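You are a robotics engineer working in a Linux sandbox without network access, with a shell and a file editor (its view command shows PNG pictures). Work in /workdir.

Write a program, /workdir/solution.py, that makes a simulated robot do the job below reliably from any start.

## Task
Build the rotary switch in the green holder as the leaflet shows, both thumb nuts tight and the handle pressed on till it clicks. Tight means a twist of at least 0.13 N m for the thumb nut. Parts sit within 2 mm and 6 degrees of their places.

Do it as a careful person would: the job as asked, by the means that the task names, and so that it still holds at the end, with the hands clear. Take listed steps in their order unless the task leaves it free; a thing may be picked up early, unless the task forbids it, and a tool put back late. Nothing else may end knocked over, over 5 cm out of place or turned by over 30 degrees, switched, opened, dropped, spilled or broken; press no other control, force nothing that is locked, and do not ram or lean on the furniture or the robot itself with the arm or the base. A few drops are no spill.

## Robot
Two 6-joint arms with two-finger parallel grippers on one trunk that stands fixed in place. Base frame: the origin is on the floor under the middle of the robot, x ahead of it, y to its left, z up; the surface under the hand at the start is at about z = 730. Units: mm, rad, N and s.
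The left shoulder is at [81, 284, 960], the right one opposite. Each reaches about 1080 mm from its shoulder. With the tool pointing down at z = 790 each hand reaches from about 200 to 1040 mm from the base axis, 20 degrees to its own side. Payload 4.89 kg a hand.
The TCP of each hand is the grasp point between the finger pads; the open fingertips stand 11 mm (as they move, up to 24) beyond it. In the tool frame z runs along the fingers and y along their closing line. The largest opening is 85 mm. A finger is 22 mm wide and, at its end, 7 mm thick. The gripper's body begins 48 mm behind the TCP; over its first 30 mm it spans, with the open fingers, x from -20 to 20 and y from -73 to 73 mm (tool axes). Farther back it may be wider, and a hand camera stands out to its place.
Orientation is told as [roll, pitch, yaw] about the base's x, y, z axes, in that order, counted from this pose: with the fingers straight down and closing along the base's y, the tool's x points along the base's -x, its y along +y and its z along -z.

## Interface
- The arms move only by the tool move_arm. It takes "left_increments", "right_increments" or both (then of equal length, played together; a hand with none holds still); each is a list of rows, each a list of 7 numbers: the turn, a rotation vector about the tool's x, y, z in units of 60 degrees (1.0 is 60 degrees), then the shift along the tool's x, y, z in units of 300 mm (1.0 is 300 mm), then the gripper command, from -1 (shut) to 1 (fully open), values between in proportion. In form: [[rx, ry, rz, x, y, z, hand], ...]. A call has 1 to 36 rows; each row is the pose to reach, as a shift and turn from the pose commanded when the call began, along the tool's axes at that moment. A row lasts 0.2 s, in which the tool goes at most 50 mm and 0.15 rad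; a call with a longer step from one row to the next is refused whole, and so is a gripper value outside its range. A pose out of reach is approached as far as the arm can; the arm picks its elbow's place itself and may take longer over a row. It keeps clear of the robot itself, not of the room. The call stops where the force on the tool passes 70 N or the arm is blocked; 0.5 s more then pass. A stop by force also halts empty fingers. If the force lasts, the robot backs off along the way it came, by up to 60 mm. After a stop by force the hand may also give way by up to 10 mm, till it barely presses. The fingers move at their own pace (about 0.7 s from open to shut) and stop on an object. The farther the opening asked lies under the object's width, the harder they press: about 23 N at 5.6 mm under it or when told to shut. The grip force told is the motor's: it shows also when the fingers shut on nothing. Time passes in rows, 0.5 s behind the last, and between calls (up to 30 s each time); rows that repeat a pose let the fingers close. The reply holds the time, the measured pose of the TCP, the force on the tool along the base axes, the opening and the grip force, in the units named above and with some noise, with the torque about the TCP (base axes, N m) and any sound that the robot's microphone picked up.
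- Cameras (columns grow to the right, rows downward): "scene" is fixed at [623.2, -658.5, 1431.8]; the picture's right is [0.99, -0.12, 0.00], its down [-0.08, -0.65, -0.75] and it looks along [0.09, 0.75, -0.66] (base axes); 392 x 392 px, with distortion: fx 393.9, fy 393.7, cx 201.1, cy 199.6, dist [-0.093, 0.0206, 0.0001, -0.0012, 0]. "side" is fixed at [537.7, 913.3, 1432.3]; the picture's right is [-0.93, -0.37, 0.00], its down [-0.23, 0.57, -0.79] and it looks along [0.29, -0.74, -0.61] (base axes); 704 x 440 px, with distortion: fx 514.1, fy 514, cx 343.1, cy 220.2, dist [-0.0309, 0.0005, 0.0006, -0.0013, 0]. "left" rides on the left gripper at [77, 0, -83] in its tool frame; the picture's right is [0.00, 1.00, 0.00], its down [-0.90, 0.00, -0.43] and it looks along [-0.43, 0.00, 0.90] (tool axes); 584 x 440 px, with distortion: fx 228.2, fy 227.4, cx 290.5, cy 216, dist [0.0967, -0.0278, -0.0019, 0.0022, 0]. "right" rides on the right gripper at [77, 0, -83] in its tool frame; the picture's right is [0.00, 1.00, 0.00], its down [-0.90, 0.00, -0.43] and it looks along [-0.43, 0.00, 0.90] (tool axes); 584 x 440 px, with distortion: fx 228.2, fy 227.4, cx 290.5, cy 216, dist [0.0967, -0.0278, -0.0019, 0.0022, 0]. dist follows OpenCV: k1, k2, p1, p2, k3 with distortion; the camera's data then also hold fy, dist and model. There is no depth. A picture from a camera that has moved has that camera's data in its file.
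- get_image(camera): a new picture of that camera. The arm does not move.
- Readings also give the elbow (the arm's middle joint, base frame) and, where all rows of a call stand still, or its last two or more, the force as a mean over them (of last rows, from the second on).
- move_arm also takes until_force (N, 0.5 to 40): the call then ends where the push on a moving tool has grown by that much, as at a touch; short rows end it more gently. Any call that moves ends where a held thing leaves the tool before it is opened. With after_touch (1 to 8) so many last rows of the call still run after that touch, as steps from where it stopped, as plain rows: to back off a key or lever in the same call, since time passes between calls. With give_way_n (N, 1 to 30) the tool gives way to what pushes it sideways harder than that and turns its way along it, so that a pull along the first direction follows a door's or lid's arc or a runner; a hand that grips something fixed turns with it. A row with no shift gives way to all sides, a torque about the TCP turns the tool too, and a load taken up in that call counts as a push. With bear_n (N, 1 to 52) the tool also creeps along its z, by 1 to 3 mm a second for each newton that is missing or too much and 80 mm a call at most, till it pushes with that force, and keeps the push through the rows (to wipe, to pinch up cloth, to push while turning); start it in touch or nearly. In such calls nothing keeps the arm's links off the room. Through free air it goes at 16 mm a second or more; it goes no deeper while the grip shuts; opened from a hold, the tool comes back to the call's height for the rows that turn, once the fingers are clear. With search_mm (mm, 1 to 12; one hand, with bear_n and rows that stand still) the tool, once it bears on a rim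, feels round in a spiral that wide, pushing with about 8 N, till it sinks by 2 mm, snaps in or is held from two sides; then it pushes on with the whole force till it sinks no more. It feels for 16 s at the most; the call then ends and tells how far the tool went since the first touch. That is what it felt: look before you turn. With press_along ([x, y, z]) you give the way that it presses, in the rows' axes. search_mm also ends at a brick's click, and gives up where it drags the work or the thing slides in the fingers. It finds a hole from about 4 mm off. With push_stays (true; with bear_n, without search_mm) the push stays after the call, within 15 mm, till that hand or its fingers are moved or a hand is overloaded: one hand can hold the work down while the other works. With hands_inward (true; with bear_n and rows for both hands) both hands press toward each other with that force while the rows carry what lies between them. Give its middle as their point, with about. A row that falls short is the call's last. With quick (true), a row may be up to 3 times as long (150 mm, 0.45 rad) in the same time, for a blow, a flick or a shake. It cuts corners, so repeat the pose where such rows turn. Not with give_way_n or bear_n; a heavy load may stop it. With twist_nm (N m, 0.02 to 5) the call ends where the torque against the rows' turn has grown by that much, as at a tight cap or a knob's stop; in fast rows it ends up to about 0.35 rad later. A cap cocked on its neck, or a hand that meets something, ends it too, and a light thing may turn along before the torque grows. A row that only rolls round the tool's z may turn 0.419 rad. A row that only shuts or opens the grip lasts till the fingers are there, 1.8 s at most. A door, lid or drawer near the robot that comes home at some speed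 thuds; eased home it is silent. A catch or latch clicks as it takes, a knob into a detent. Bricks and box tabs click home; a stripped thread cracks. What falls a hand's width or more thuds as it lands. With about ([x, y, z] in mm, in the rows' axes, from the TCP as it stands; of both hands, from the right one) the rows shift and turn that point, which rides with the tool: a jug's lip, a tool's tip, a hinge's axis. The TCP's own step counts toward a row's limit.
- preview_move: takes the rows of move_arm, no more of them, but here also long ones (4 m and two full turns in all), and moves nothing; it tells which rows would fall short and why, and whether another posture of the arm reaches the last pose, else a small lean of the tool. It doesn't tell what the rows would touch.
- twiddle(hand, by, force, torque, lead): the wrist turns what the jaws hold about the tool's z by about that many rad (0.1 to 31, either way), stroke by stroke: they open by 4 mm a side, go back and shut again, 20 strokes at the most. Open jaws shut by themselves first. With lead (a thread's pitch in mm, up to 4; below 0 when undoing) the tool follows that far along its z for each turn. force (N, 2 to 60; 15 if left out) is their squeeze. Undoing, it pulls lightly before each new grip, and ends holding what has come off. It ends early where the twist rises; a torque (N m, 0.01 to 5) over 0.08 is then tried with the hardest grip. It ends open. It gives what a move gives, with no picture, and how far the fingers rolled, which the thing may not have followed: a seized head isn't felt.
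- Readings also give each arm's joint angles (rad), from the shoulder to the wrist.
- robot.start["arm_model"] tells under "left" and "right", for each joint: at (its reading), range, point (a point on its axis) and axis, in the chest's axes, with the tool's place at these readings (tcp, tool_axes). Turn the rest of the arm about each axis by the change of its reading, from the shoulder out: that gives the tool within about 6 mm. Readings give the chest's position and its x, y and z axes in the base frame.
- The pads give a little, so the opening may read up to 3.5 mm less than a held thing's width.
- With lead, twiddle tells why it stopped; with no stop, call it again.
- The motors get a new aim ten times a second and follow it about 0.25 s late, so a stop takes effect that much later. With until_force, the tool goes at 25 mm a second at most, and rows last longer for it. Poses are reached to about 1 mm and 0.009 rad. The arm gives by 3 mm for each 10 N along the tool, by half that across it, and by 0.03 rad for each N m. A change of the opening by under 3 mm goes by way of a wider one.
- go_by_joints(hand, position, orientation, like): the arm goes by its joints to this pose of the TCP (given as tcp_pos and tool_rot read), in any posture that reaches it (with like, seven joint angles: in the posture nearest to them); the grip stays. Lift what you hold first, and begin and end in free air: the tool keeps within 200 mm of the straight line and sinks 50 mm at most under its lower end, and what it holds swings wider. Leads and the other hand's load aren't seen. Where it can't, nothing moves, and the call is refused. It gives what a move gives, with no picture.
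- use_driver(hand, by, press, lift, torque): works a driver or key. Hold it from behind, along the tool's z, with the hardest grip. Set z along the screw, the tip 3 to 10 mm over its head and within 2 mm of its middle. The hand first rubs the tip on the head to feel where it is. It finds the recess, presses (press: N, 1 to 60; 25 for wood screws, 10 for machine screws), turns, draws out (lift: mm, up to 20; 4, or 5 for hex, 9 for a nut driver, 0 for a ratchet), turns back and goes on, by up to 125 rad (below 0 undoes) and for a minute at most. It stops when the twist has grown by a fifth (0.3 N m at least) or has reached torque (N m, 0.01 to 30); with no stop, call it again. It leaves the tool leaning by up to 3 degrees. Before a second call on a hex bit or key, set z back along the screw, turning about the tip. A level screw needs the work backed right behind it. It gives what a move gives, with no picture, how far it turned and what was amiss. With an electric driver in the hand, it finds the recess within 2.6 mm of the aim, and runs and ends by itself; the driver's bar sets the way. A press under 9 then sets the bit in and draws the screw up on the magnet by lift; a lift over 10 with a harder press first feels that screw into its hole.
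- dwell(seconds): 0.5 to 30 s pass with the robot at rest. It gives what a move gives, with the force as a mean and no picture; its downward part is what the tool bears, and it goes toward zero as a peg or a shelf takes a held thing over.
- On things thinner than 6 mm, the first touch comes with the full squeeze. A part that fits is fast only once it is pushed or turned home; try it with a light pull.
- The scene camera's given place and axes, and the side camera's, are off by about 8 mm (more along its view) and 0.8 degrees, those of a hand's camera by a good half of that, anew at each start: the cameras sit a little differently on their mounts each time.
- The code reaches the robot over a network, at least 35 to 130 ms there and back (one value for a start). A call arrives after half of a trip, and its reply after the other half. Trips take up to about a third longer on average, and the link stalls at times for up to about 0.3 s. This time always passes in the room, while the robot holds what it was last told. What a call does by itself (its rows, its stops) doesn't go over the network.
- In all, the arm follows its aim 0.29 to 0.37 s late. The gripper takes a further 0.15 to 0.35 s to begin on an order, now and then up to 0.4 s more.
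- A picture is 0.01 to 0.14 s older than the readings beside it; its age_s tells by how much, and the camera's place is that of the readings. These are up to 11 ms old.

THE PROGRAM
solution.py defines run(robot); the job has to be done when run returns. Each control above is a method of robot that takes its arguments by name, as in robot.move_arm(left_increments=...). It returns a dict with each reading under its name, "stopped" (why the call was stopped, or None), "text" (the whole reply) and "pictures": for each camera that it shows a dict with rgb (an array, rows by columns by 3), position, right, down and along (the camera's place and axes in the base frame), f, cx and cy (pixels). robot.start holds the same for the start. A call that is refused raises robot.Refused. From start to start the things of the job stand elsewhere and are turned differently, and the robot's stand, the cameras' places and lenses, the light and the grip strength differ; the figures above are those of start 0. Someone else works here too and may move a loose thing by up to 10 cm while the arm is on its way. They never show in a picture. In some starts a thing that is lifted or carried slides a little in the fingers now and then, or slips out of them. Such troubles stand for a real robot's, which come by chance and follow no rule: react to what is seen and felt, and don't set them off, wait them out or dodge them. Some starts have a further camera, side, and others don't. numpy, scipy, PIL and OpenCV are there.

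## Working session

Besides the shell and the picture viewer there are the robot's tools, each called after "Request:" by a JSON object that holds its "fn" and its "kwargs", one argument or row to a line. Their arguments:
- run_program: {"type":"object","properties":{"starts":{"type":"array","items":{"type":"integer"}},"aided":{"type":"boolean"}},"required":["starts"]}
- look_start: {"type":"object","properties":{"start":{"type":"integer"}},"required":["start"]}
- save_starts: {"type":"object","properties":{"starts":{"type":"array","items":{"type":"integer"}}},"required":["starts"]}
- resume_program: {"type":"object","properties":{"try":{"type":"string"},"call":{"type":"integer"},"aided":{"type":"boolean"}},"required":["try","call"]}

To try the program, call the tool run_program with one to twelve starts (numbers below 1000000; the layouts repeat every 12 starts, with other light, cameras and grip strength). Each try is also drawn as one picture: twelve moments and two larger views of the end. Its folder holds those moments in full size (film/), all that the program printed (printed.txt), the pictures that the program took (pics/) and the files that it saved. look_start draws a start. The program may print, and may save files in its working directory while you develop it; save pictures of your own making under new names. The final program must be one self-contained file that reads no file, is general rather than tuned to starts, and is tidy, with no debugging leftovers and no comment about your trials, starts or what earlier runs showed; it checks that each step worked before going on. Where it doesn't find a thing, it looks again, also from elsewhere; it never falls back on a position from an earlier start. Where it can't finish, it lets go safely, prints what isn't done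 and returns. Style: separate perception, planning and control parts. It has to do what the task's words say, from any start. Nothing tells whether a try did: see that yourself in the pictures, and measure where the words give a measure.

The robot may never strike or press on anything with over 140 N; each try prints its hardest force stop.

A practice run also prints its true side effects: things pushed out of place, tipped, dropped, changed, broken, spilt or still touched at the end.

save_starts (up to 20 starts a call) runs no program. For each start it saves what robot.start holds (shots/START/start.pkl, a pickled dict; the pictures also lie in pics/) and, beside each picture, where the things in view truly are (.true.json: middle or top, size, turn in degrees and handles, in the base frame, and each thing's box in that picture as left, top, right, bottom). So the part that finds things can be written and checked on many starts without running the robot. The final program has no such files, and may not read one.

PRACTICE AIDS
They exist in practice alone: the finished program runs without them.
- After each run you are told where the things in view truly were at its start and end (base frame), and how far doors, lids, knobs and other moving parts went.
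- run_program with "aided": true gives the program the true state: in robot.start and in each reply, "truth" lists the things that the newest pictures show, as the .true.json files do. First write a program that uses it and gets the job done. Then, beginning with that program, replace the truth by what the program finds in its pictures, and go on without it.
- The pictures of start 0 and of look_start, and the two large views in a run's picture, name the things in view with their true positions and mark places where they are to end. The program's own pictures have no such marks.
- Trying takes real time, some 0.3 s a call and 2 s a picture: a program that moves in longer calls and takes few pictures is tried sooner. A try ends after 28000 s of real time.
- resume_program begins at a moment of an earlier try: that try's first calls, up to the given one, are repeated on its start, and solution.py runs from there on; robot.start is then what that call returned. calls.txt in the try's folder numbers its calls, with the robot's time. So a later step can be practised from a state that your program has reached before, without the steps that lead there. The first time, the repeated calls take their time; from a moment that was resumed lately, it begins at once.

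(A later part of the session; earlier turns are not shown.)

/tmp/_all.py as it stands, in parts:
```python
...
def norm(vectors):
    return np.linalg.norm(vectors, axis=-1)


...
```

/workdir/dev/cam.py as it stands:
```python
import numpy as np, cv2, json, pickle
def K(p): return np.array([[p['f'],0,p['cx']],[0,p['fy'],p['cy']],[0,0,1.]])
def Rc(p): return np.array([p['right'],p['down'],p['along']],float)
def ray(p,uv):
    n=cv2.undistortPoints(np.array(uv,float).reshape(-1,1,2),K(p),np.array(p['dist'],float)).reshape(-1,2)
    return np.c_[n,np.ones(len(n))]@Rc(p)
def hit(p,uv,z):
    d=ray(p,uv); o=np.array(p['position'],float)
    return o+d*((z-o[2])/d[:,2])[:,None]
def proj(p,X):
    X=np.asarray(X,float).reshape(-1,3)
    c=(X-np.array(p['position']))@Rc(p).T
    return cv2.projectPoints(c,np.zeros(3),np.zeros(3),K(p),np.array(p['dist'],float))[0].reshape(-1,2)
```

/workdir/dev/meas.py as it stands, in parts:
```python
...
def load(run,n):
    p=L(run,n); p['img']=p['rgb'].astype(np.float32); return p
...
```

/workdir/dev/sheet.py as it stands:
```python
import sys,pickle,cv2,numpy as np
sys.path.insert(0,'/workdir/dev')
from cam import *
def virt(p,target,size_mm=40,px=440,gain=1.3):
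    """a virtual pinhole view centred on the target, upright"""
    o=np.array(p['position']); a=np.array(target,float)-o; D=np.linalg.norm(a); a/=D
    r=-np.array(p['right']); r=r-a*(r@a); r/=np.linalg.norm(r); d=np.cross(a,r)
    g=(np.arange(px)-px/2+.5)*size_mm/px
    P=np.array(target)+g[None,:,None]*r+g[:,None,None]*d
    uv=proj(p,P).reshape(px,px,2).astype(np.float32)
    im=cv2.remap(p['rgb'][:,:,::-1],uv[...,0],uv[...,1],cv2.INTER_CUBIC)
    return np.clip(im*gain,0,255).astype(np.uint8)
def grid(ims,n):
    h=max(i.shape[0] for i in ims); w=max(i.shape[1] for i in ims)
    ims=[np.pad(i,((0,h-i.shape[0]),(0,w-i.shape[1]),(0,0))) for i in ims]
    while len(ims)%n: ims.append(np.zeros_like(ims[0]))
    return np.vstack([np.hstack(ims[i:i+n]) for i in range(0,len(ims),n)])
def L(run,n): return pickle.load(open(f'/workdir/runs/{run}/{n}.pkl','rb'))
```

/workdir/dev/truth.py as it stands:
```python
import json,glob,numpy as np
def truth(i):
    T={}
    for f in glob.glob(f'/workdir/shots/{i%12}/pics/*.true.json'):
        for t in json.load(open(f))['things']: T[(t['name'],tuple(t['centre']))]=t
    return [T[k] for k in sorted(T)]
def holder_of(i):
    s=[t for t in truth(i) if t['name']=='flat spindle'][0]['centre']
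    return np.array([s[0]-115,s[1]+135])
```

Request:
{"fn": "run_program", "kwargs": {
  "starts": [0,1,2,3,4,5,6,7,8,9,10,11]
}}

```text
start 0: the program ran to its end; ended at 107 s after 59 calls; force stops 0; side effects: none; picture: runs/008_start0/film.png
truly, at the start (base frame, mm): rear plate middle [935.0, 50.0, 771.0], turned 5.0 degrees; flat spindle middle [955.0, -30.0, 778.0], turned -90.0 degrees; contact deck middle [708.0, 185.0, 737.0], turned 130.0 degrees; red cam middle [969.0, 144.0, 735.0], turned 146.0 degrees; contact bridge middle [766.0, 355.0, 735.0], turned 19.0 degrees; contact bridge middle [891.0, -202.0, 735.0], turned -154.0 degrees; contact deck middle [830.0, 462.0, 737.0], turned 13.0 degrees; yellow cam middle [689.0, 9.0, 735.0], turned -154.0 degrees; contact bridge middle [699.0, -164.0, 735.0], turned -95.0 degrees; contact bridge middle [985.0, -131.0, 735.0], turned 76.0 degrees; contact deck middle [882.0, 282.0, 737.0], turned -133.0 degrees; blue cam middle [833.0, -7.0, 735.0], turned -33.0 degrees; contact bridge middle [754.0, -15.0, 735.0], turned 95.0 degrees; contact bridge middle [641.0, -97.0, 735.0], turned 67.0 degrees; front plate middle [976.0, 531.0, 738.0], turned -42.0 degrees; marking plate middle [582.0, 276.0, 734.0], turned -152.0 degrees
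truly, at the end (base frame, mm): rear plate middle [935.0, 50.0, 771.0], turned 5.0 degrees; flat spindle middle [955.0, -30.0, 778.0], turned -90.0 degrees; contact deck middle [708.0, 185.0, 737.0], turned 130.0 degrees; red cam middle [969.0, 144.0, 735.0], turned 146.0 degrees; contact bridge middle [766.0, 355.0, 735.0], turned 19.0 degrees; contact bridge middle [891.0, -202.0, 735.0], turned -154.0 degrees; contact deck middle [830.0, 462.0, 737.0], turned 13.0 degrees; yellow cam middle [689.0, 9.0, 735.0], turned -154.0 degrees; contact bridge middle [699.0, -164.0, 735.0], turned -95.0 degrees; contact bridge middle [985.0, -131.0, 735.0], turned 76.0 degrees; contact deck middle [882.0, 282.0, 737.0], turned -133.0 degrees; blue cam middle [833.0, -7.0, 735.0], turned -33.0 degrees; contact bridge middle [754.0, -15.0, 735.0], turned 95.0 degrees; contact bridge middle [641.0, -97.0, 735.0], turned 67.0 degrees; front plate middle [976.0, 531.0, 738.0], turned -42.0 degrees; marking plate middle [582.0, 276.0, 734.0], turned -152.0 degrees
time 106.8

start 1: the program ran to its end; ended at 102 s after 59 calls; force stops 0; side effects: none; picture: runs/008_start1/film.png
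truly, at the start (base frame, mm): rear plate middle [757.0, 225.0, 771.0], turned 14.0 degrees; flat spindle middle [905.0, -80.0, 778.0], turned -90.0 degrees; contact deck middle [623.0, 342.0, 737.0], turned -94.0 degrees; red cam middle [743.0, -198.0, 735.0], turned 49.0 degrees; contact bridge middle [701.0, -63.0, 735.0], turned -177.0 degrees; contact bridge middle [753.0, -311.0, 735.0], turned 129.0 degrees; contact deck middle [725.0, 413.0, 737.0], turned -145.0 degrees; yellow cam middle [598.0, -95.0, 735.0], turned 2.0 degrees; contact bridge middle [657.0, 25.0, 735.0], turned -159.0 degrees; contact bridge middle [818.0, -196.0, 735.0], turned -47.0 degrees; contact deck middle [889.0, 379.0, 737.0], turned -171.0 degrees; blue cam middle [883.0, -30.0, 735.0], turned 18.0 degrees; contact bridge middle [729.0, -147.0, 735.0], turned 74.0 degrees; contact bridge middle [897.0, -218.0, 735.0], turned 160.0 degrees; front plate middle [888.0, 172.0, 738.0], turned 91.0 degrees; marking plate middle [820.0, -79.0, 734.0], turned 82.0 degrees
truly, at the end (base frame, mm): rear plate middle [757.0, 225.0, 771.0], turned 14.0 degrees; flat spindle middle [905.0, -80.0, 778.0], turned -90.0 degrees; contact deck middle [623.0, 342.0, 737.0], turned -94.0 degrees; red cam middle [743.0, -198.0, 735.0], turned 49.0 degrees; contact bridge middle [701.0, -63.0, 735.0], turned -177.0 degrees; contact bridge middle [753.0, -311.0, 735.0], turned 129.0 degrees; contact deck middle [725.0, 413.0, 737.0], turned -145.0 degrees; yellow cam middle [598.0, -95.0, 735.0], turned 2.0 degrees; contact bridge middle [657.0, 25.0, 735.0], turned -159.0 degrees; contact bridge middle [818.0, -196.0, 735.0], turned -47.0 degrees; contact deck middle [889.0, 379.0, 737.0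], turned -171.0 degrees; blue cam middle [883.0, -30.0, 735.0], turned 18.0 degrees; contact bridge middle [729.0, -147.0, 735.0], turned 74.0 degrees; contact bridge middle [897.0, -218.0, 735.0], turned 160.0 degrees; front plate middle [888.0, 172.0, 738.0], turned 91.0 degrees; marking plate middle [820.0, -79.0, 734.0], turned 82.0 degrees
time 101.5

start 2: the program ran to its end; ended at 99 s after 59 calls; force stops 0; side effects: none; picture: runs/008_start2/film.png
truly, at the start (base frame, mm): rear plate middle [706.0, 354.0, 771.0], turned 150.0 degrees; flat spindle middle [755.0, -80.0, 778.0], turned -90.0 degrees; contact deck middle [573.0, 352.0, 737.0], turned 46.0 degrees; red cam middle [670.0, 199.0, 735.0], turned 89.0 degrees; contact bridge middle [563.0, -116.0, 735.0], turned -67.0 degrees; contact bridge middle [349.0, -163.0, 735.0], turned -50.0 degrees; contact deck middle [755.0, 41.0, 737.0], turned 13.0 degrees; yellow cam middle [583.0, -354.0, 735.0], turned 126.0 degrees; contact bridge middle [866.0, -223.0, 735.0], turned 52.0 degrees; contact bridge middle [595.0, -100.0, 735.0], turned 151.0 degrees; contact deck middle [831.0, 441.0, 737.0], turned 80.0 degrees; blue cam middle [537.0, -190.0, 735.0], turned 43.0 degrees; contact bridge middle [384.0, -251.0, 735.0], turned 59.0 degrees; contact bridge middle [537.0, -35.0, 735.0], turned -147.0 degrees; front plate middle [743.0, 202.0, 738.0], turned 161.0 degrees; marking plate middle [540.0, 67.0, 734.0], turned -75.0 degrees
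truly, at the end (base frame, mm): rear plate middle [706.0, 354.0, 771.0], turned 150.0 degrees; flat spindle middle [755.0, -80.0, 778.0], turned -90.0 degrees; contact deck middle [573.0, 352.0, 737.0], turned 46.0 degrees; red cam middle [670.0, 199.0, 735.0], turned 89.0 degrees; contact bridge middle [563.0, -116.0, 735.0], turned -67.0 degrees; contact bridge middle [349.0, -163.0, 735.0], turned -50.0 degrees; contact deck middle [755.0, 41.0, 737.0], turned 13.0 degrees; yellow cam middle [583.0, -354.0, 735.0], turned 126.0 degrees; contact bridge middle [866.0, -223.0, 735.0], turned 52.0 degrees; contact bridge middle [595.0, -100.0, 735.0], turned 151.0 degrees; contact deck middle [831.0, 441.0, 737.0], turned 80.0 degrees; blue cam middle [537.0, -190.0, 735.0], turned 43.0 degrees; contact bridge middle [384.0, -251.0, 735.0], turned 59.0 degrees; contact bridge middle [537.0, -35.0, 735.0], turned -147.0 degrees; front plate middle [743.0, 202.0, 738.0], turned 161.0 degrees; marking plate middle [540.0, 67.0, 734.0], turned -75.0 degrees
eft_tcp_pos: [664.0, 164.1, 884.7]
left_tool_rot: [-0.002, 0.002, -0.002]
left_wrist_force: [-0.7, 0.0, 0.3]
left_mean force: [0.49, -0.16, -0.09]
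left_torque: [0.03, 0.0, 0.01]
left_finge
sur_left_22 None [-2.17083122  4.1        -2.55606455] time: 40.0
left_tcp_pos: [848.9, 169.1, 883.3]
left_tool_rot: [-0.002, 0.002, -0.002]
left_wrist_force: [-0.2, 0.3, 0.0]
left_mean force: [0.47, -0.02, 0.14]
left_torque: [-0.03, -0.07, 0.02]
left_fin
sur_left_03 None [-1.17083122 -5.8        -0.05606455] time: 43.4
left_tcp_pos: [469.9, 384.2, 885.8]
left_tool_rot: [-0.002, 0.002, -0.002]
left_wrist_force: [-0.8, 1.7, 0.3]
left_mean force: [-0.77, 0.46, -0.07]
left_torque: [0.02, 0.03, 0.03]
left_fing
sur_left_13 None [2.62916878 0.5        1.84393545] time: 45.8
left_tcp_pos: [663.7, 390.5, 887.7]
left_tool_rot: [-0.002, 0.002, -0.002]
left_wrist_force: [0.0, -0.1, -0.7]
left_mean force: [0.39, -0.06, 0.15]
left_torque: [0.01, 0.01, 0.01]
left_fing
sur_left_23 None [-4.07083122  3.3         1.24393545] time: 48.2
left_tcp_pos: [847.0, 393.3, 887.1]
left_tool_rot: [-0.002, 0.002, -0.002]
left_wrist_force: [-0.8, -0.6, -0.5]
left_mean force: [0.66, -0.23, 0.16]
left_torque: [-0.02, 0.02, 0.06]
left_fi
cal_right_3 None [2.17126116 1.29594137 2.71844276] time: 68.5
left_tcp_pos: [423.9, 466.0, 1047.0]
left_tool_rot: [-0.002, 0.002, -0.002]
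left_wrist_force: [0.2, -0.1, 0.7]
left_mean force: [-0.16, 0.12, 0.13]
left_torque: [-0.06, 0.05, 0.01]
left_fin
cal_right_4 None [ 0.2346541  -0.18356044 -3.07352089] time: 71.7
left_tcp_pos: [423.8, 466.1, 1046.9]
left_tool_rot: [-0.002, 0.002, -0.002]
left_wrist_force: [0.5, -0.3, -0.6]
left_mean force: [0.39, -0.06, -0.02]
left_torque: [0.03, 0.01, -0.01]
left_f
sur_right_10 None [ 0.42916878 -1.9        -2.35606455] time: 84.1
left_tcp_pos: [423.8, 466.1, 1046.9]
left_tool_rot: [-0.002, 0.002, -0.002]
left_wrist_force: [-0.6, -0.4, 0.2]
left_mean force: [-0.06, 0.02, 0.11]
left_torque: [0.02, 0.01, -0.02]
left_fi
sur_right_20 None [-1.47083122  2.4         2.44393545] time: 86.5
left_tcp_pos: [423.8, 466.1, 1047.0]
left_tool_rot: [-0.002, 0.002, -0.002]
left_wrist_force: [-0.4, -0.5, -0.6]
left_mean force: [-0.14, -0.07, 0.14]
left_torque: [0.0, -0.04, 0.01]
left_f
sur_right_21 None [-5.07083122 -2.2        -0.25606455] time: 94.9
left_tcp_pos: [423.9, 466.2, 1047.0]
left_tool_rot: [-0.002, 0.002, -0.002]
left_wrist_force: [-0.1, -0.4, 0.2]
left_mean force: [-0.15, -0.18, -0.03]
left_torque: [0.0, 0.03, 0.01]
left_fi
time 99.2

start 3: the program ran to its end; ended at 107 s after 59 calls; force stops 0; side effects: none; picture: runs/008_start3/film.png
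truly, at the start (base frame, mm): rear plate middle [598.0, 310.0, 771.0], turned -65.0 degrees; flat spindle middle [905.0, 20.0, 778.0], turned -90.0 degrees; contact deck middle [902.0, 517.0, 737.0], turned -168.0 degrees; red cam middle [928.0, 234.0, 735.0], turned 139.0 degrees; contact bridge middle [811.0, -46.0, 735.0], turned -156.0 degrees; contact bridge middle [893.0, 140.0, 735.0], turned 20.0 degrees; contact deck middle [656.0, 134.0, 737.0], turned 142.0 degrees; yellow cam middle [882.0, -80.0, 735.0], turned 107.0 degrees; contact bridge middle [740.0, -153.0, 735.0], turned 158.0 degrees; contact bridge middle [601.0, 45.0, 735.0], turned 45.0 degrees; contact deck middle [756.0, 338.0, 737.0], turned 31.0 degrees; blue cam middle [976.0, -170.0, 735.0], turned -38.0 degrees; contact bridge middle [760.0, 62.0, 735.0], turned 98.0 degrees; contact bridge middle [858.0, 279.0, 735.0], turned -105.0 degrees; front plate middle [893.0, 349.0, 738.0], turned -160.0 degrees; marking plate middle [877.0, 90.0, 734.0], turned 105.0 degrees
truly, at the end (base frame, mm): rear plate middle [598.0, 310.0, 771.0], turned -65.0 degrees; flat spindle middle [905.0, 20.0, 778.0], turned -90.0 degrees; contact deck middle [902.0, 517.0, 737.0], turned -168.0 degrees; red cam middle [928.0, 234.0, 735.0], turned 139.0 degrees; contact bridge middle [811.0, -46.0, 735.0], turned -156.0 degrees; contact bridge middle [893.0, 140.0, 735.0], turned 20.0 degrees; contact deck middle [656.0, 134.0, 737.0], turned 142.0 degrees; yellow cam middle [882.0, -80.0, 735.0], turned 107.0 degrees; contact bridge middle [740.0, -153.0, 735.0], turned 158.0 degrees; contact bridge middle [601.0, 45.0, 735.0], turned 45.0 degrees; contact deck middle [756.0, 338.0, 737.0],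 turned 31.0 degrees; blue cam middle [976.0, -170.0, 735.0], turned -38.0 degrees; contact bridge middle [760.0, 62.0, 735.0], turned 98.0 degrees; contact bridge middle [858.0, 279.0, 735.0], turned -105.0 degrees; front plate middle [893.0, 349.0, 738.0], turned -160.0 degrees; marking plate middle [877.0, 90.0, 734.0], turned 105.0 degrees
cal_left_0 None [ 2.49373059 -0.94488585  1.91161288] time: 15.4
left_tcp_pos: [740.8, 134.2, 866.0]
left_tool_rot: [-0.002, -0.003, -2.777]
left_wrist_force: [0.0, -0.2, -0.7]
left_mean force: [0.2, 0.37, -0.15]
left_torque: [-0.02, -0.01, -0.01]
left_f
sur_left_11 None [-0.37083122  0.6        -3.15606455] time: 39.1
left_tcp_pos: [810.7, 40.6, 882.7]
left_tool_rot: [0.003, 0.002, 0.003]
left_wrist_force: [0.5, 0.8, 0.2]
left_mean force: [0.55, -0.14, 0.07]
left_torque: [-0.01, -0.01, 0.01]
left_finger_
sur_left_21 None [ 1.45224055 -1.33781487  2.43636943] time: 42.1
left_tcp_pos: [948.4, 95.1, 886.4]
left_tool_rot: [-0.199, -0.023, 1.047]
left_wrist_force: [0.1, 0.5, -0.3]
left_mean force: [0.34, -0.14, 0.19]
left_torque: [0.05, -0.02, 0.01]
left_finge
sur_left_02 None [-2.67083122 -2.          1.74393545] time: 45.4
left_tcp_pos: [618.4, 263.0, 887.6]
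left_tool_rot: [-0.002, -0.002, 0.0]
left_wrist_force: [-0.4, -0.5, -0.2]
left_mean force: [-0.64, -0.07, -0.07]
left_torque: [-0.02, -0.04, 0.01]
left_f
cal_right_0 None [ 3.77763432 -0.88450544 -0.78838712] time: 70.9
left_tcp_pos: [417.1, 472.4, 1050.6]
left_tool_rot: [0.003, 0.0, 0.002]
left_wrist_force: [0.3, 1.1, 0.4]
left_mean force: [0.12, 0.06, 0.16]
left_torque: [-0.02, 0.0, 0.0]
left_finger_gap:
time 107.1

start 4: the program ran to its end; ended at 100 s after 59 calls; force stops 0; side effects: none; picture: runs/008_start4/film.png
truly, at the start (base frame, mm): rear plate middle [609.0, 206.0, 771.0], turned -39.0 degrees; flat spindle middle [905.0, -180.0, 778.0], turned -90.0 degrees; contact deck middle [905.0, -22.0, 737.0], turned 42.0 degrees; red cam middle [975.0, -314.0, 735.0], turned 9.0 degrees; contact bridge middle [795.0, -199.0, 735.0], turned -15.0 degrees; contact bridge middle [838.0, -273.0, 735.0], turned 57.0 degrees; contact deck middle [756.0, 257.0, 737.0], turned 163.0 degrees; yellow cam middle [1045.0, -316.0, 735.0], turned -145.0 degrees; contact bridge middle [853.0, -147.0, 735.0], turned 84.0 degrees; contact bridge middle [683.0, -19.0, 735.0], turned -58.0 degrees; contact deck middle [875.0, 302.0, 737.0], turned -63.0 degrees; blue cam middle [899.0, 53.0, 735.0], turned 108.0 degrees; contact bridge middle [836.0, 76.0, 735.0], turned 85.0 degrees; contact bridge middle [789.0, -268.0, 735.0], turned 94.0 degrees; front plate middle [673.0, 92.0, 738.0], turned -117.0 degrees; marking plate middle [846.0, 156.0, 734.0], turned -72.0 degrees
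truly, at the end (base frame, mm): rear plate middle [609.0, 206.0, 771.0], turned -39.0 degrees; flat spindle middle [905.0, -180.0, 778.0], turned -90.0 degrees; contact deck middle [905.0, -22.0, 737.0], turned 42.0 degrees; red cam middle [975.0, -314.0, 735.0], turned 9.0 degrees; contact bridge middle [795.0, -199.0, 735.0], turned -15.0 degrees; contact bridge middle [838.0, -273.0, 735.0], turned 57.0 degrees; contact deck middle [756.0, 257.0, 737.0], turned 163.0 degrees; yellow cam middle [1045.0, -316.0, 735.0], turned -145.0 degrees; contact bridge middle [853.0, -147.0, 735.0], turned 84.0 degrees; contact bridge middle [683.0, -19.0, 735.0], turned -58.0 degrees; contact deck middle [875.0, 302.0, 737.0], turned -63.0 degrees; blue cam middle [899.0, 53.0, 735.0], turned 108.0 degrees; contact bridge middle [836.0, 76.0, 735.0], turned 85.0 degrees; contact bridge middle [789.0, -268.0, 735.0], turned 94.0 degrees; front plate middle [673.0, 92.0, 738.0], turned -117.0 degrees; marking plate middle [846.0, 156.0, 734.0], turned -72.0 degrees
sur_left_12 None [ 1.82916878 -0.6        -3.25606455] time: 37.8
left_tcp_pos: [812.9, 64.4, 882.6]
left_tool_rot: [-0.002, 0.002, 0.002]
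left_wrist_force: [-1.2, 0.2, 0.2]
left_mean force: [0.33, 0.01, 0.12]
left_torque: [-0.02, 0.01, 0.02]
left_finger_
cal_right_0 None [ 2.76112472 -0.12202351  1.51161288] time: 60.6
left_tcp_pos: [421.2, 471.0, 1050.2]
left_tool_rot: [-0.002, 0.0, 0.002]
left_wrist_force: [-0.1, 0.2, 0.4]
left_mean force: [0.04, -0.26, -0.05]
left_torque: [0.0, -0.02, 0.0]
left_finger_
sur_right_10 None [-0.37083122  3.2         0.64393545] time: 84.7
left_tcp_pos: [421.2, 471.0, 1050.2]
left_tool_rot: [-0.002, 0.0, 0.002]
left_wrist_force: [-0.2, -0.7, -0.7]
left_mean force: [0.15, -0.3, 0.06]
left_torque: [0.01, -0.02, 0.02]
left_finge
sur_right_20 None [ 1.71388919 -2.85508411 -0.65172357] time: 87.3
left_tcp_pos: [421.2, 471.1, 1050.2]
left_tool_rot: [-0.002, 0.0, 0.002]
left_wrist_force: [-0.1, -0.6, 0.1]
left_mean force: [0.18, -0.15, -0.02]
left_torque: [-0.02, 0.01, 0.01]
left_fing
sur_right_01 None [-1.27083122  1.8         2.64393545] time: 90.7
left_tcp_pos: [420.9, 471.4, 1050.2]
left_tool_rot: [-0.002, 0.0, 0.002]
left_wrist_force: [-0.2, 0.5, 0.3]
left_mean force: [0.06, -0.03, 0.24]
left_torque: [0.03, -0.01, 0.0]
left_finger_
time 99.5

start 5: the program ran to its end; ended at 102 s after 59 calls; force stops 0; side effects: none; picture: runs/008_start5/film.png
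truly, at the start (base frame, mm): rear plate middle [636.0, -32.0, 771.0], turned -46.0 degrees; flat spindle middle [855.0, -130.0, 778.0], turned -90.0 degrees; contact deck middle [620.0, 97.0, 737.0], turned 4.0 degrees; red cam middle [858.0, -66.0, 735.0], turned 66.0 degrees; contact bridge middle [722.0, -317.0, 735.0], turned -166.0 degrees; contact bridge middle [708.0, -427.0, 735.0], turned 100.0 degrees; contact deck middle [805.0, 187.0, 737.0], turned 67.0 degrees; yellow cam middle [748.0, -150.0, 735.0], turned 18.0 degrees; contact bridge middle [726.0, -240.0, 735.0], turned 71.0 degrees; contact bridge middle [506.0, -214.0, 735.0], turned -103.0 degrees; contact deck middle [858.0, 356.0, 737.0], turned -148.0 degrees; blue cam middle [848.0, 34.0, 735.0], turned 77.0 degrees; contact bridge middle [656.0, -161.0, 735.0], turned 26.0 degrees; contact bridge middle [682.0, -126.0, 735.0], turned 167.0 degrees; front plate middle [580.0, 378.0, 738.0], turned -79.0 degrees; marking plate middle [624.0, 247.0, 734.0], turned -28.0 degrees
truly, at the end (base frame, mm): rear plate middle [636.0, -32.0, 771.0], turned -46.0 degrees; flat spindle middle [855.0, -130.0, 778.0], turned -90.0 degrees; contact deck middle [620.0, 97.0, 737.0], turned 4.0 degrees; red cam middle [858.0, -66.0, 735.0], turned 66.0 degrees; contact bridge middle [722.0, -317.0, 735.0], turned -166.0 degrees; contact bridge middle [708.0, -427.0, 735.0], turned 100.0 degrees; contact deck middle [805.0, 187.0, 737.0], turned 67.0 degrees; yellow cam middle [748.0, -150.0, 735.0], turned 18.0 degrees; contact bridge middle [726.0, -240.0, 735.0], turned 71.0 degrees; contact bridge middle [506.0, -214.0, 735.0], turned -103.0 degrees; contact deck middle [858.0, 356.0, 737.0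], turned -148.0 degrees; blue cam middle [848.0, 34.0, 735.0], turned 77.0 degrees; contact bridge middle [656.0, -161.0, 735.0], turned 26.0 degrees; contact bridge middle [682.0, -126.0, 735.0], turned 167.0 degrees; front plate middle [580.0, 378.0, 738.0], turned -79.0 degrees; marking plate middle [624.0, 247.0, 734.0], turned -28.0 degrees
sur_left_12 None [2.72916878 1.6        1.54393545] time: 38.5
left_tcp_pos: [763.8, 116.6, 887.4]
left_tool_rot: [0.002, -0.002, 0.002]
left_wrist_force: [-0.5, -0.7, -0.2]
left_mean force: [0.87, -0.04, 0.37]
left_torque: [-0.01, 0.02, 0.02]
left_fin
sur_left_03 None [-3.37083122 -0.5        -2.65606455] time: 44.2
left_tcp_pos: [567.7, 339.5, 883.2]
left_tool_rot: [0.0, 0.0, -0.002]
left_wrist_force: [-0.7, -0.4, -0.1]
left_mean force: [-0.39, 0.34, -0.08]
left_torque: [0.04, 0.01, 0.02]
left_finger_
time 101.6

start 6: the program ran to its end; ended at 100 s after 59 calls; force stops 0; side effects: none; picture: runs/008_start6/film.png
truly, at the start (base frame, mm): rear plate middle [613.0, -81.0, 771.0], turned 60.0 degrees; flat spindle middle [755.0, -80.0, 778.0], turned -90.0 degrees; contact deck middle [491.0, 236.0, 737.0], turned 12.0 degrees; red cam middle [543.0, -32.0, 735.0], turned -179.0 degrees; contact bridge middle [712.0, 153.0, 735.0], turned 75.0 degrees; contact bridge middle [706.0, 183.0, 735.0], turned 8.0 degrees; contact deck middle [606.0, 332.0, 737.0], turned -80.0 degrees; yellow cam middle [378.0, -48.0, 735.0], turned 61.0 degrees; contact bridge middle [905.0, -179.0, 735.0], turned -95.0 degrees; contact bridge middle [780.0, 17.0, 735.0], turned 36.0 degrees; contact deck middle [751.0, 398.0, 737.0], turned -10.0 degrees; blue cam middle [611.0, 184.0, 735.0], turned -7.0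 degrees; contact bridge middle [736.0, -142.0, 735.0], turned -171.0 degrees; contact bridge middle [800.0, -181.0, 735.0], turned -64.0 degrees; front plate middle [428.0, 136.0, 738.0], turned 30.0 degrees; marking plate middle [719.0, 261.0, 734.0], turned 92.0 degrees
truly, at the end (base frame, mm): rear plate middle [613.0, -81.0, 771.0], turned 60.0 degrees; flat spindle middle [755.0, -80.0, 778.0], turned -90.0 degrees; contact deck middle [491.0, 236.0, 737.0], turned 12.0 degrees; red cam middle [543.0, -32.0, 735.0], turned -179.0 degrees; contact bridge middle [712.0, 153.0, 735.0], turned 75.0 degrees; contact bridge middle [706.0, 183.0, 735.0], turned 8.0 degrees; contact deck middle [606.0, 332.0, 737.0], turned -80.0 degrees; yellow cam middle [378.0, -48.0, 735.0], turned 61.0 degrees; contact bridge middle [905.0, -179.0, 735.0], turned -95.0 degrees; contact bridge middle [780.0, 17.0, 735.0], turned 36.0 degrees; contact deck middle [751.0, 398.0, 737.0], turned -10.0 degrees; blue cam middle [611.0, 184.0, 735.0], turned -7.0 degrees; contact bridge middle [736.0, -142.0, 735.0], turned -171.0 degrees; contact bridge middle [800.0, -181.0, 735.0], turned -64.0 degrees; front plate middle [428.0, 136.0, 738.0], turned 30.0 degrees; marking plate middle [719.0, 261.0, 734.0], turned 92.0 degrees
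sur_left_03 None [ 5.02916878 -2.7         3.94393545] time: 44.0
left_tcp_pos: [476.1, 387.3, 889.8]
left_tool_rot: [0.002, 0.0, 0.002]
left_wrist_force: [-0.9, 0.1, 0.2]
left_mean force: [-0.96, 0.34, -0.04]
left_torque: [0.03, -0.02, 0.01]
left_finger_
sur_right_01 None [ 2.42916878  4.         -1.75606455] time: 91.0
left_tcp_pos: [420.2, 470.8, 1046.6]
left_tool_rot: [0.002, 0.0, 0.002]
left_wrist_force: [-0.2, 0.1, 0.1]
left_mean force: [-0.15, 0.1, -0.29]
left_torque: [0.0, 0.0, 0.0]
left_finger_gap:
sur_right_11 None [ 0.22916878 -1.3         2.74393545] time: 93.5
left_tcp_pos: [420.2, 470.8, 1046.5]
left_tool_rot: [0.002, 0.0, 0.002]
left_wrist_force: [0.1, -0.1, 1.5]
left_mean force: [-0.07, -0.19, -0.19]
left_torque: [0.0, 0.02, 0.02]
left_finger_
sur_right_21 None [-1.07083122 -0.4        -3.05606455] time: 95.9
left_tcp_pos: [420.2, 470.8, 1046.5]
left_tool_rot: [0.002, 0.0, 0.002]
left_wrist_force: [0.5, 0.5, -1.0]
left_mean force: [-0.05, -0.12, -0.04]
left_torque: [0.02, -0.01, -0.01]
left_fing
time 100.4

start 7: the program ran to its end; ended at 105 s after 59 calls; force stops 0; side effects: none; picture: runs/008_start7/film.png
truly, at the start (base frame, mm): rear plate middle [670.0, 134.0, 771.0], turned -41.0 degrees; flat spindle middle [905.0, -130.0, 778.0], turned -90.0 degrees; contact deck middle [593.0, 270.0, 737.0], turned -60.0 degrees; red cam middle [653.0, -15.0, 735.0], turned -4.0 degrees; contact bridge middle [808.0, -113.0, 735.0], turned -157.0 degrees; contact bridge middle [707.0, -59.0, 735.0], turned 165.0 degrees; contact deck middle [821.0, 269.0, 737.0], turned -53.0 degrees; yellow cam middle [783.0, -374.0, 735.0], turned -95.0 degrees; contact bridge middle [675.0, -168.0, 735.0], turned 12.0 degrees; contact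 bridge middle [858.0, -80.0, 735.0], turned 46.0 degrees; contact deck middle [1048.0, 318.0, 737.0], turned 43.0 degrees; blue cam middle [690.0, 44.0, 735.0], turned 144.0 degrees; contact bridge middle [814.0, -153.0, 735.0], turned -48.0 degrees; contact bridge middle [880.0, 17.0, 735.0], turned 46.0 degrees; front plate middle [777.0, 160.0, 738.0], turned 84.0 degrees; marking plate middle [933.0, 239.0, 734.0], turned -101.0 degrees
truly, at the end (base frame, mm): rear plate middle [670.0, 134.0, 771.0], turned -41.0 degrees; flat spindle middle [905.0, -130.0, 778.0], turned -90.0 degrees; contact deck middle [593.0, 270.0, 737.0], turned -60.0 degrees; red cam middle [653.0, -15.0, 735.0], turned -4.0 degrees; contact bridge middle [808.0, -113.0, 735.0], turned -157.0 degrees; contact bridge middle [707.0, -59.0, 735.0], turned 165.0 degrees; contact deck middle [821.0, 269.0, 737.0], turned -53.0 degrees; yellow cam middle [783.0, -374.0, 735.0], turned -95.0 degrees; contact bridge middle [675.0, -168.0, 735.0], turned 12.0 degrees; contact bridge middle [858.0, -80.0, 735.0], turned 46.0 degrees; contact deck middle [1048.0, 318.0, 737.0], turned 43.0 degrees; blue cam middle [690.0, 44.0, 735.0], turned 144.0 degrees; contact bridge middle [814.0, -153.0, 735.0], turned -48.0 degrees; contact bridge middle [880.0, 17.0, 735.0], turned 46.0 degrees; front plate middle [777.0, 160.0, 738.0], turned 84.0 degrees; marking plate middle [933.0, 239.0, 734.0], turned -101.0 degrees
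time 105.1

start 8: the program ran to its end; ended at 106 s after 60 calls; force stops 0; side effects: none; picture: runs/008_start8/film.png
truly, at the start (base frame, mm): rear plate middle [700.0, 106.0, 771.0], turned -131.0 degrees; flat spindle middle [955.0, -130.0, 778.0], turned -90.0 degrees; contact deck middle [795.0, 331.0, 737.0], turned 141.0 degrees; red cam middle [739.0, -90.0, 735.0], turned 88.0 degrees; contact bridge middle [855.0, 256.0, 735.0], turned 95.0 degrees; contact bridge middle [977.0, -235.0, 735.0], turned 141.0 degrees; contact deck middle [619.0, 313.0, 737.0], turned 110.0 degrees; yellow cam middle [758.0, -296.0, 735.0], turned 43.0 degrees; contact bridge middle [677.0, -118.0, 735.0], turned 64.0 degrees; contact bridge middle [929.0, -286.0, 735.0], turned 29.0 degrees; contact deck middle [946.0, 231.0, 737.0], turned -31.0 degrees; blue cam middle [754.0, -242.0, 735.0], turned 38.0 degrees; contact bridge middle [851.0, -159.0, 735.0], turned 39.0 degrees; contact bridge middle [929.0, -355.0, 735.0], turned 100.0 degrees; front plate middle [965.0, -19.0, 738.0], turned 11.0 degrees; marking plate middle [720.0, -5.0, 734.0], turned 71.0 degrees
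truly, at the end (base frame, mm): rear plate middle [700.0, 106.0, 771.0], turned -131.0 degrees; flat spindle middle [955.0, -130.0, 778.0], turned -90.0 degrees; contact deck middle [795.0, 331.0, 737.0], turned 141.0 degrees; red cam middle [739.0, -90.0, 735.0], turned 88.0 degrees; contact bridge middle [855.0, 256.0, 735.0], turned 95.0 degrees; contact bridge middle [977.0, -235.0, 735.0], turned 141.0 degrees; contact deck middle [619.0, 313.0, 737.0], turned 110.0 degrees; yellow cam middle [758.0, -296.0, 735.0], turned 43.0 degrees; contact bridge middle [677.0, -118.0, 735.0], turned 64.0 degrees; contact bridge middle [929.0, -286.0, 735.0], turned 29.0 degrees; contact deck middle [946.0, 231.0, 737.0], turned -31.0 degrees; blue cam middle [754.0, -242.0, 735.0], turned 38.0 degrees; contact bridge middle [851.0, -159.0, 735.0], turned 39.0 degrees; contact bridge middle [929.0, -355.0, 735.0], turned 100.0 degrees; front plate middle [965.0, -19.0, 738.0], turned 11.0 degrees; marking plate middle [720.0, -5.0, 734.0], turned 71.0 degrees
sur_left_03 None [ 2.32916878  1.8        -1.45606455] time: 45.6
left_tcp_pos: [673.4, 341.8, 884.4]
left_tool_rot: [0.004, 0.0, -0.002]
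left_wrist_force: [-0.1, -0.4, -0.1]
left_mean force: [-0.71, 0.47, -0.23]
left_torque: [0.01, 0.0, 0.04]
left_finger
sur_left_23 None [-3.11216051  1.51675952 -0.03348995] time: 50.3
left_tcp_pos: [999.8, 345.6, 893.9]
left_tool_rot: [-0.028, -0.299, 0.003]
left_wrist_force: [-0.9, -0.9, 0.1]
left_mean force: [0.76, -0.16, 0.26]
left_torque: [0.01, -0.01, 0.0]
left_fing
sur_right_10 None [-2.67083122 -1.7         0.64393545] time: 91.8
left_tcp_pos: [420.3, 468.0, 1050.1]
left_tool_rot: [0.002, -0.002, -0.002]
left_wrist_force: [0.4, -0.6, 0.0]
left_mean force: [0.0, -0.01, -0.13]
left_torque: [-0.01, -0.01, 0.0]
left_fin
time 106.5

start 9: the program ran to its end; ended at 105 s after 59 calls; force stops 0; side effects: none; picture: runs/008_start9/film.png
truly, at the start (base frame, mm): rear plate middle [686.0, 266.0, 771.0], turned -165.0 degrees; flat spindle middle [905.0, -30.0, 778.0], turned -90.0 degrees; contact deck middle [565.0, 349.0, 737.0], turned 92.0 degrees; red cam middle [666.0, 175.0, 735.0], turned 147.0 degrees; contact bridge middle [687.0, 3.0, 735.0], turned 47.0 degrees; contact bridge middle [891.0, 48.0, 735.0], turned -74.0 degrees; contact deck middle [767.0, 413.0, 737.0], turned -5.0 degrees; yellow cam middle [660.0, 97.0, 735.0], turned 68.0 degrees; contact bridge middle [753.0, 8.0, 735.0], turned 64.0 degrees; contact bridge middle [905.0, 108.0, 735.0], turned 160.0 degrees; contact deck middle [920.0, 450.0, 737.0], turned 160.0 degrees; blue cam middle [820.0, 207.0, 735.0], turned -66.0 degrees; contact bridge middle [918.0, -244.0, 735.0], turned 38.0 degrees; contact bridge middle [808.0, -31.0, 735.0], turned -86.0 degrees; front plate middle [843.0, 295.0, 738.0], turned -53.0 degrees; marking plate middle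 [598.0, 35.0, 734.0], turned -28.0 degrees
truly, at the end (base frame, mm): rear plate middle [686.0, 266.0, 771.0], turned -165.0 degrees; flat spindle middle [905.0, -30.0, 778.0], turned -90.0 degrees; contact deck middle [565.0, 349.0, 737.0], turned 92.0 degrees; red cam middle [666.0, 175.0, 735.0], turned 147.0 degrees; contact bridge middle [687.0, 3.0, 735.0], turned 47.0 degrees; contact bridge middle [891.0, 48.0, 735.0], turned -74.0 degrees; contact deck middle [767.0, 413.0, 737.0], turned -5.0 degrees; yellow cam middle [660.0, 97.0, 735.0], turned 68.0 degrees; contact bridge middle [753.0, 8.0, 735.0], turned 64.0 degrees; contact bridge middle [905.0, 108.0, 735.0], turned 160.0 degrees; contact deck middle [920.0, 450.0, 737.0], turned 160.0 degrees; blue cam middle [820.0, 207.0, 735.0], turned -66.0 degrees; contact bridge middle [918.0, -244.0, 735.0], turned 38.0 degrees; contact bridge middle [808.0, -31.0, 735.0], turned -86.0 degrees; front plate middle [843.0, 295.0, 738.0], turned -53.0 degrees; marking plate middle [598.0, 35.0, 734.0], turned -28.0 degrees
cal_right_0 None [ 2.90094553  2.45073984 -0.78838712] time: 60.2
left_tcp_pos: [420.9, 469.9, 1050.1]
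left_tool_rot: [-0.002, -0.002, 0.0]
left_wrist_force: [0.7, -0.2, 0.2]
left_mean force: [-0.08, -0.08, 0.06]
left_torque: [-0.01, 0.04, 0.03]
left_fing
time 104.9

start 10: the program ran to its end; ended at 110 s after 61 calls; force stops 0; side effects: none; picture: runs/008_start10/film.png
truly, at the start (base frame, mm): rear plate middle [681.0, 119.0, 771.0], turned 95.0 degrees; flat spindle middle [955.0, -180.0, 778.0], turned -90.0 degrees; contact deck middle [728.0, -17.0, 737.0], turned -95.0 degrees; red cam middle [670.0, -121.0, 735.0], turned 67.0 degrees; contact bridge middle [699.0, -306.0, 735.0], turned 59.0 degrees; contact bridge middle [600.0, -148.0, 735.0], turned 2.0 degrees; contact deck middle [868.0, 117.0, 737.0], turned -135.0 degrees; yellow cam middle [940.0, -118.0, 735.0], turned 151.0 degrees; contact bridge middle [955.0, -273.0, 735.0], turned 53.0 degrees; contact bridge middle [985.0, -122.0, 735.0], turned 40.0 degrees; contact deck middle [828.0, 308.0, 737.0], turned -129.0 degrees; blue cam middle [865.0, -177.0, 735.0], turned -15.0 degrees; contact bridge middle [843.0, -430.0, 735.0], turned 177.0 degrees; contact bridge middle [866.0, -278.0, 735.0], turned -118.0 degrees; front plate middle [968.0, 79.0, 738.0], turned -78.0 degrees; marking plate middle [719.0, 210.0, 734.0], turned 37.0 degrees
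truly, at the end (base frame, mm): rear plate middle [681.0, 119.0, 771.0], turned 95.0 degrees; flat spindle middle [955.0, -180.0, 778.0], turned -90.0 degrees; contact deck middle [728.0, -17.0, 737.0], turned -95.0 degrees; red cam middle [670.0, -121.0, 735.0], turned 67.0 degrees; contact bridge middle [699.0, -306.0, 735.0], turned 59.0 degrees; contact bridge middle [600.0, -148.0, 735.0], turned 2.0 degrees; contact deck middle [868.0, 117.0, 737.0], turned -135.0 degrees; yellow cam middle [940.0, -118.0, 735.0], turned 151.0 degrees; contact bridge middle [955.0, -273.0, 735.0], turned 53.0 degrees; contact bridge middle [985.0, -122.0, 735.0], turned 40.0 degrees; contact deck middle [828.0, 308.0, 737.0], turned -129.0 degrees; blue cam middle [865.0, -177.0, 735.0], turned -15.0 degrees; contact bridge middle [843.0, -430.0, 735.0], turned 177.0 degrees; contact bridge middle [866.0, -278.0, 735.0], turned -118.0 degrees; front plate middle [968.0, 79.0, 738.0], turned -78.0 degrees; marking plate middle [719.0, 210.0, 734.0], turned 37.0 degrees
p_pos: [994.1, 90.2, 891.9]
left_tool_rot: [-0.146, -0.372, 0.025]
left_wrist_force: [0.3, 0.4, -0.1]
left_mean force: [0.61, -0.24, 0.05]
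left_torque: [-0.01, -0.01, -0.01]
left_fin
sur_left_03 None [-1.67083122 -3.9        -0.05606455] time: 51.1
left_tcp_pos: [669.4, 286.1, 885.8]
left_tool_rot: [0.002, 0.0, -0.004]
left_wrist_force: [0.3, -0.6, -0.4]
left_mean force: [-0.79, 0.48, -0.02]
left_torque: [0.01, -0.03, 0.0]
left_finger
sur_left_23 None [3.49255613 2.38639079 0.5545999 ] time: 55.9
left_tcp_pos: [1006.7, 299.0, 894.4]
left_tool_rot: [-0.044, -0.295, 0.005]
left_wrist_force: [-0.1, 0.0, -0.4]
left_mean force: [0.5, -0.01, 0.51]
left_torque: [0.03, -0.02, -0.01]
left_fi
cal_right_3 None [-2.23815347  1.21354769  4.11844276] time: 77.5
left_tcp_pos: [418.5, 466.5, 1047.2]
left_tool_rot: [0.0, 0.002, -0.002]
left_wrist_force: [0.1, 0.2, -0.1]
left_mean force: [-0.15, 0.23, -0.08]
left_torque: [0.0, -0.04, 0.02]
left_finger
cal_right_4 None [ 3.41623018 -1.93096873 -4.17352089] time: 80.7
left_tcp_pos: [418.5, 466.4, 1047.2]
left_tool_rot: [0.0, 0.002, -0.002]
left_wrist_force: [0.0, -0.2, -1.2]
left_mean force: [-0.01, -0.13, -0.07]
left_torque: [-0.02, 0.01, 0.02]
left_fin
sur_right_10 None [ 1.12916878 -0.6         3.24393545] time: 93.9
left_tcp_pos: [418.5, 466.6, 1047.2]
left_tool_rot: [0.0, 0.003, -0.002]
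left_wrist_force: [0.6, -0.6, 1.3]
left_mean force: [0.0, -0.03, 0.14]
left_torque: [0.01, 0.0, 0.04]
left_finger_ga
sur_right_20 None [-0.46645708 -4.09648598 -0.07693957] time: 96.1
left_tcp_pos: [418.4, 466.7, 1047.3]
left_tool_rot: [0.0, 0.002, -0.002]
left_wrist_force: [0.3, -1.5, 0.8]
left_mean force: [0.29, -0.01, -0.01]
left_torque: [-0.02, 0.0, 0.01]
left_finger
sur_right_01 None [ 1.52916878  3.2        -3.15606455] time: 99.3
left_tcp_pos: [418.5, 466.6, 1047.3]
left_tool_rot: [0.0, 0.002, -0.002]
left_wrist_force: [0.8, -0.8, 0.8]
left_mean force: [0.07, -0.3, 0.01]
left_torque: [0.0, -0.01, 0.01]
left_finger_g
sur_right_11 None [-0.67083122  2.2        -2.25606455] time: 101.8
left_tcp_pos: [418.4, 466.6, 1047.3]
left_tool_rot: [0.0, 0.002, -0.002]
left_wrist_force: [0.8, 1.0, 0.0]
left_mean force: [-0.07, -0.15, -0.03]
left_torque: [-0.03, -0.01, 0.01]
left_fin
sur_right_21 None [-0.51912117 -2.5742483   2.01703671] time: 105.4
left_tcp_pos: [418.4, 466.6, 1047.3]
left_tool_rot: [0.0, 0.002, -0.002]
left_wrist_force: [-0.8, -0.6, 0.9]
left_mean force: [0.0, 0.06, -0.09]
left_torque: [-0.02, 0.0, -0.04]
left_finge
time 109.6

start 11: the program ran to its end; ended at 104 s after 59 calls; force stops 0; side effects: none; picture: runs/008_start11/film.png
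truly, at the start (base frame, mm): rear plate middle [620.0, 74.0, 771.0], turned 92.0 degrees; flat spindle middle [905.0, -130.0, 778.0], turned -90.0 degrees; contact deck middle [619.0, 270.0, 737.0], turned -19.0 degrees; red cam middle [908.0, -195.0, 735.0], turned -133.0 degrees; contact bridge middle [687.0, -258.0, 735.0], turned 86.0 degrees; contact bridge middle [917.0, -332.0, 735.0], turned 126.0 degrees; contact deck middle [755.0, 184.0, 737.0], turned 57.0 degrees; yellow cam middle [779.0, -425.0, 735.0], turned 93.0 degrees; contact bridge middle [756.0, -206.0, 735.0], turned -177.0 degrees; contact bridge middle [824.0, -100.0, 735.0], turned 65.0 degrees; contact deck middle [972.0, 306.0, 737.0], turned -101.0 degrees; blue cam middle [647.0, -237.0, 735.0], turned -17.0 degrees; contact bridge middle [699.0, -60.0, 735.0], turned 167.0 degrees; contact bridge middle [873.0, -27.0, 735.0], turned -112.0 degrees; front plate middle [909.0, 95.0, 738.0], turned -68.0 degrees; marking plate middle [915.0, 210.0, 734.0], turned 123.0 degrees
truly, at the end (base frame, mm): rear plate middle [620.0, 74.0, 771.0], turned 92.0 degrees; flat spindle middle [905.0, -130.0, 778.0], turned -90.0 degrees; contact deck middle [619.0, 270.0, 737.0], turned -19.0 degrees; red cam middle [908.0, -195.0, 735.0], turned -133.0 degrees; contact bridge middle [687.0, -258.0, 735.0], turned 86.0 degrees; contact bridge middle [917.0, -332.0, 735.0], turned 126.0 degrees; contact deck middle [755.0, 184.0, 737.0], turned 57.0 degrees; yellow cam middle [779.0, -425.0, 735.0], turned 93.0 degrees; contact bridge middle [756.0, -206.0, 735.0], turned -177.0 degrees; contact bridge middle [824.0, -100.0, 735.0], turned 65.0 degrees; contact deck middle [972.0, 306.0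, 737.0], turned -101.0 degrees; blue cam middle [647.0, -237.0, 735.0], turned -17.0 degrees; contact bridge middle [699.0, -60.0, 735.0], turned 167.0 degrees; contact bridge middle [873.0, -27.0, 735.0], turned -112.0 degrees; front plate middle [909.0, 95.0, 738.0], turned -68.0 degrees; marking plate middle [915.0, 210.0, 734.0], turned 123.0 degrees
sur_left_12 None [ 1.82916878 -3.         -0.55606455] time: 38.7
left_tcp_pos: [812.9, 112.0, 885.3]
left_tool_rot: [-0.004, 0.0, 0.002]
left_wrist_force: [0.1, 0.7, -1.1]
left_mean force: [0.6, -0.19, 0.07]
left_torque: [0.0, 0.03, 0.01]
left_finger_gap
sur_right_10 None [-2.37083122  1.6        -1.85606455] time: 88.6
left_tcp_pos: [419.6, 469.5, 1051.2]
left_tool_rot: [-0.002, 0.0, -0.001]
left_wrist_force: [-0.6, 0.0, -0.7]
left_mean force: [0.02, 0.03, -0.07]
left_torque: [0.01, 0.01, -0.01]
left_fing
sur_right_20 None [ 1.84478017 -0.07581853  2.74614443] time: 91.3
left_tcp_pos: [419.7, 469.4, 1051.2]
left_tool_rot: [-0.002, 0.0, -0.001]
left_wrist_force: [-0.5, 0.2, 0.7]
left_mean force: [-0.24, -0.2, -0.19]
left_torque: [0.0, -0.02, -0.01]
left_fing
time 104.4
```

```bash
ls /workdir/runs
```

```text
002_start1
003_start1
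004_start2
005_start2
006_start2
007_start2
008_start0
008_start1
008_start10
008_start11
008_start2
008_start3
008_start4
008_start5
008_start6
008_start7
008_start8
008_start9
```

```bash
cd /workdir/dev; mkdir -p /workdir/data; for i in $(seq 0 11); do cp ../runs/008_start$i/data.pkl ../data/s$i.pkl; done; cat > /tmp/v.py <<'E'
import sys; sys.path.insert(0,'/workdir/dev')
from sheet import *
from truth import *
def mosaic(i,res=1.0):
    D=pickle.load(open(f'/workdir/data/s{i}.pkl','rb')); h=holder_of(i)
    xs=np.arange(h[0]+330,h[0]-340,-res); ys=np.arange(h[1]+520,h[1]-520,-res)
    P=np.stack([*np.meshgrid(xs,ys,indexing='ij'),np.full((len(xs),len(ys)),735.)],-1)
    best=np.zeros(P.shape[:2]); out=np.zeros(P.shape,np.uint8)
    for n,p in D.items():
        if not n.startswith('sur'): continue
        c=(P-np.array(p['position']))@Rc(p).T
        uv=proj(p,P).reshape(*P.shape[:2],2).astype(np.float32)
        ok=(c[...,2]>0)&(np.hypot(c[...,0],c[...,1])<1.6*c[...,2])&(uv[...,0]>0)&(uv[...,0]<583)&(uv[...,1]>0)&((uv[...,1]<250)|((uv[...,1]<360)&(abs(uv[...,0]-292)<65)))
        q=ok/np.linalg.norm(c,axis=2)
        im=cv2.remap(p['rgb'][:,:,::-1],uv[...,0],uv[...,1],cv2.INTER_LINEAR)
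        m=q>best; out[m]=im[m]; best[m]=q[m]
    return out
if __name__=='__main__':
    cv2.imwrite('/workdir/tmp/a.png',grid([mosaic(int(i),1.15) for i in sys.argv[1:]],2))
E
cp /tmp/v.py mosaic.py; python mosaic.py 0 1 2 3
```

```text
(no output)
```

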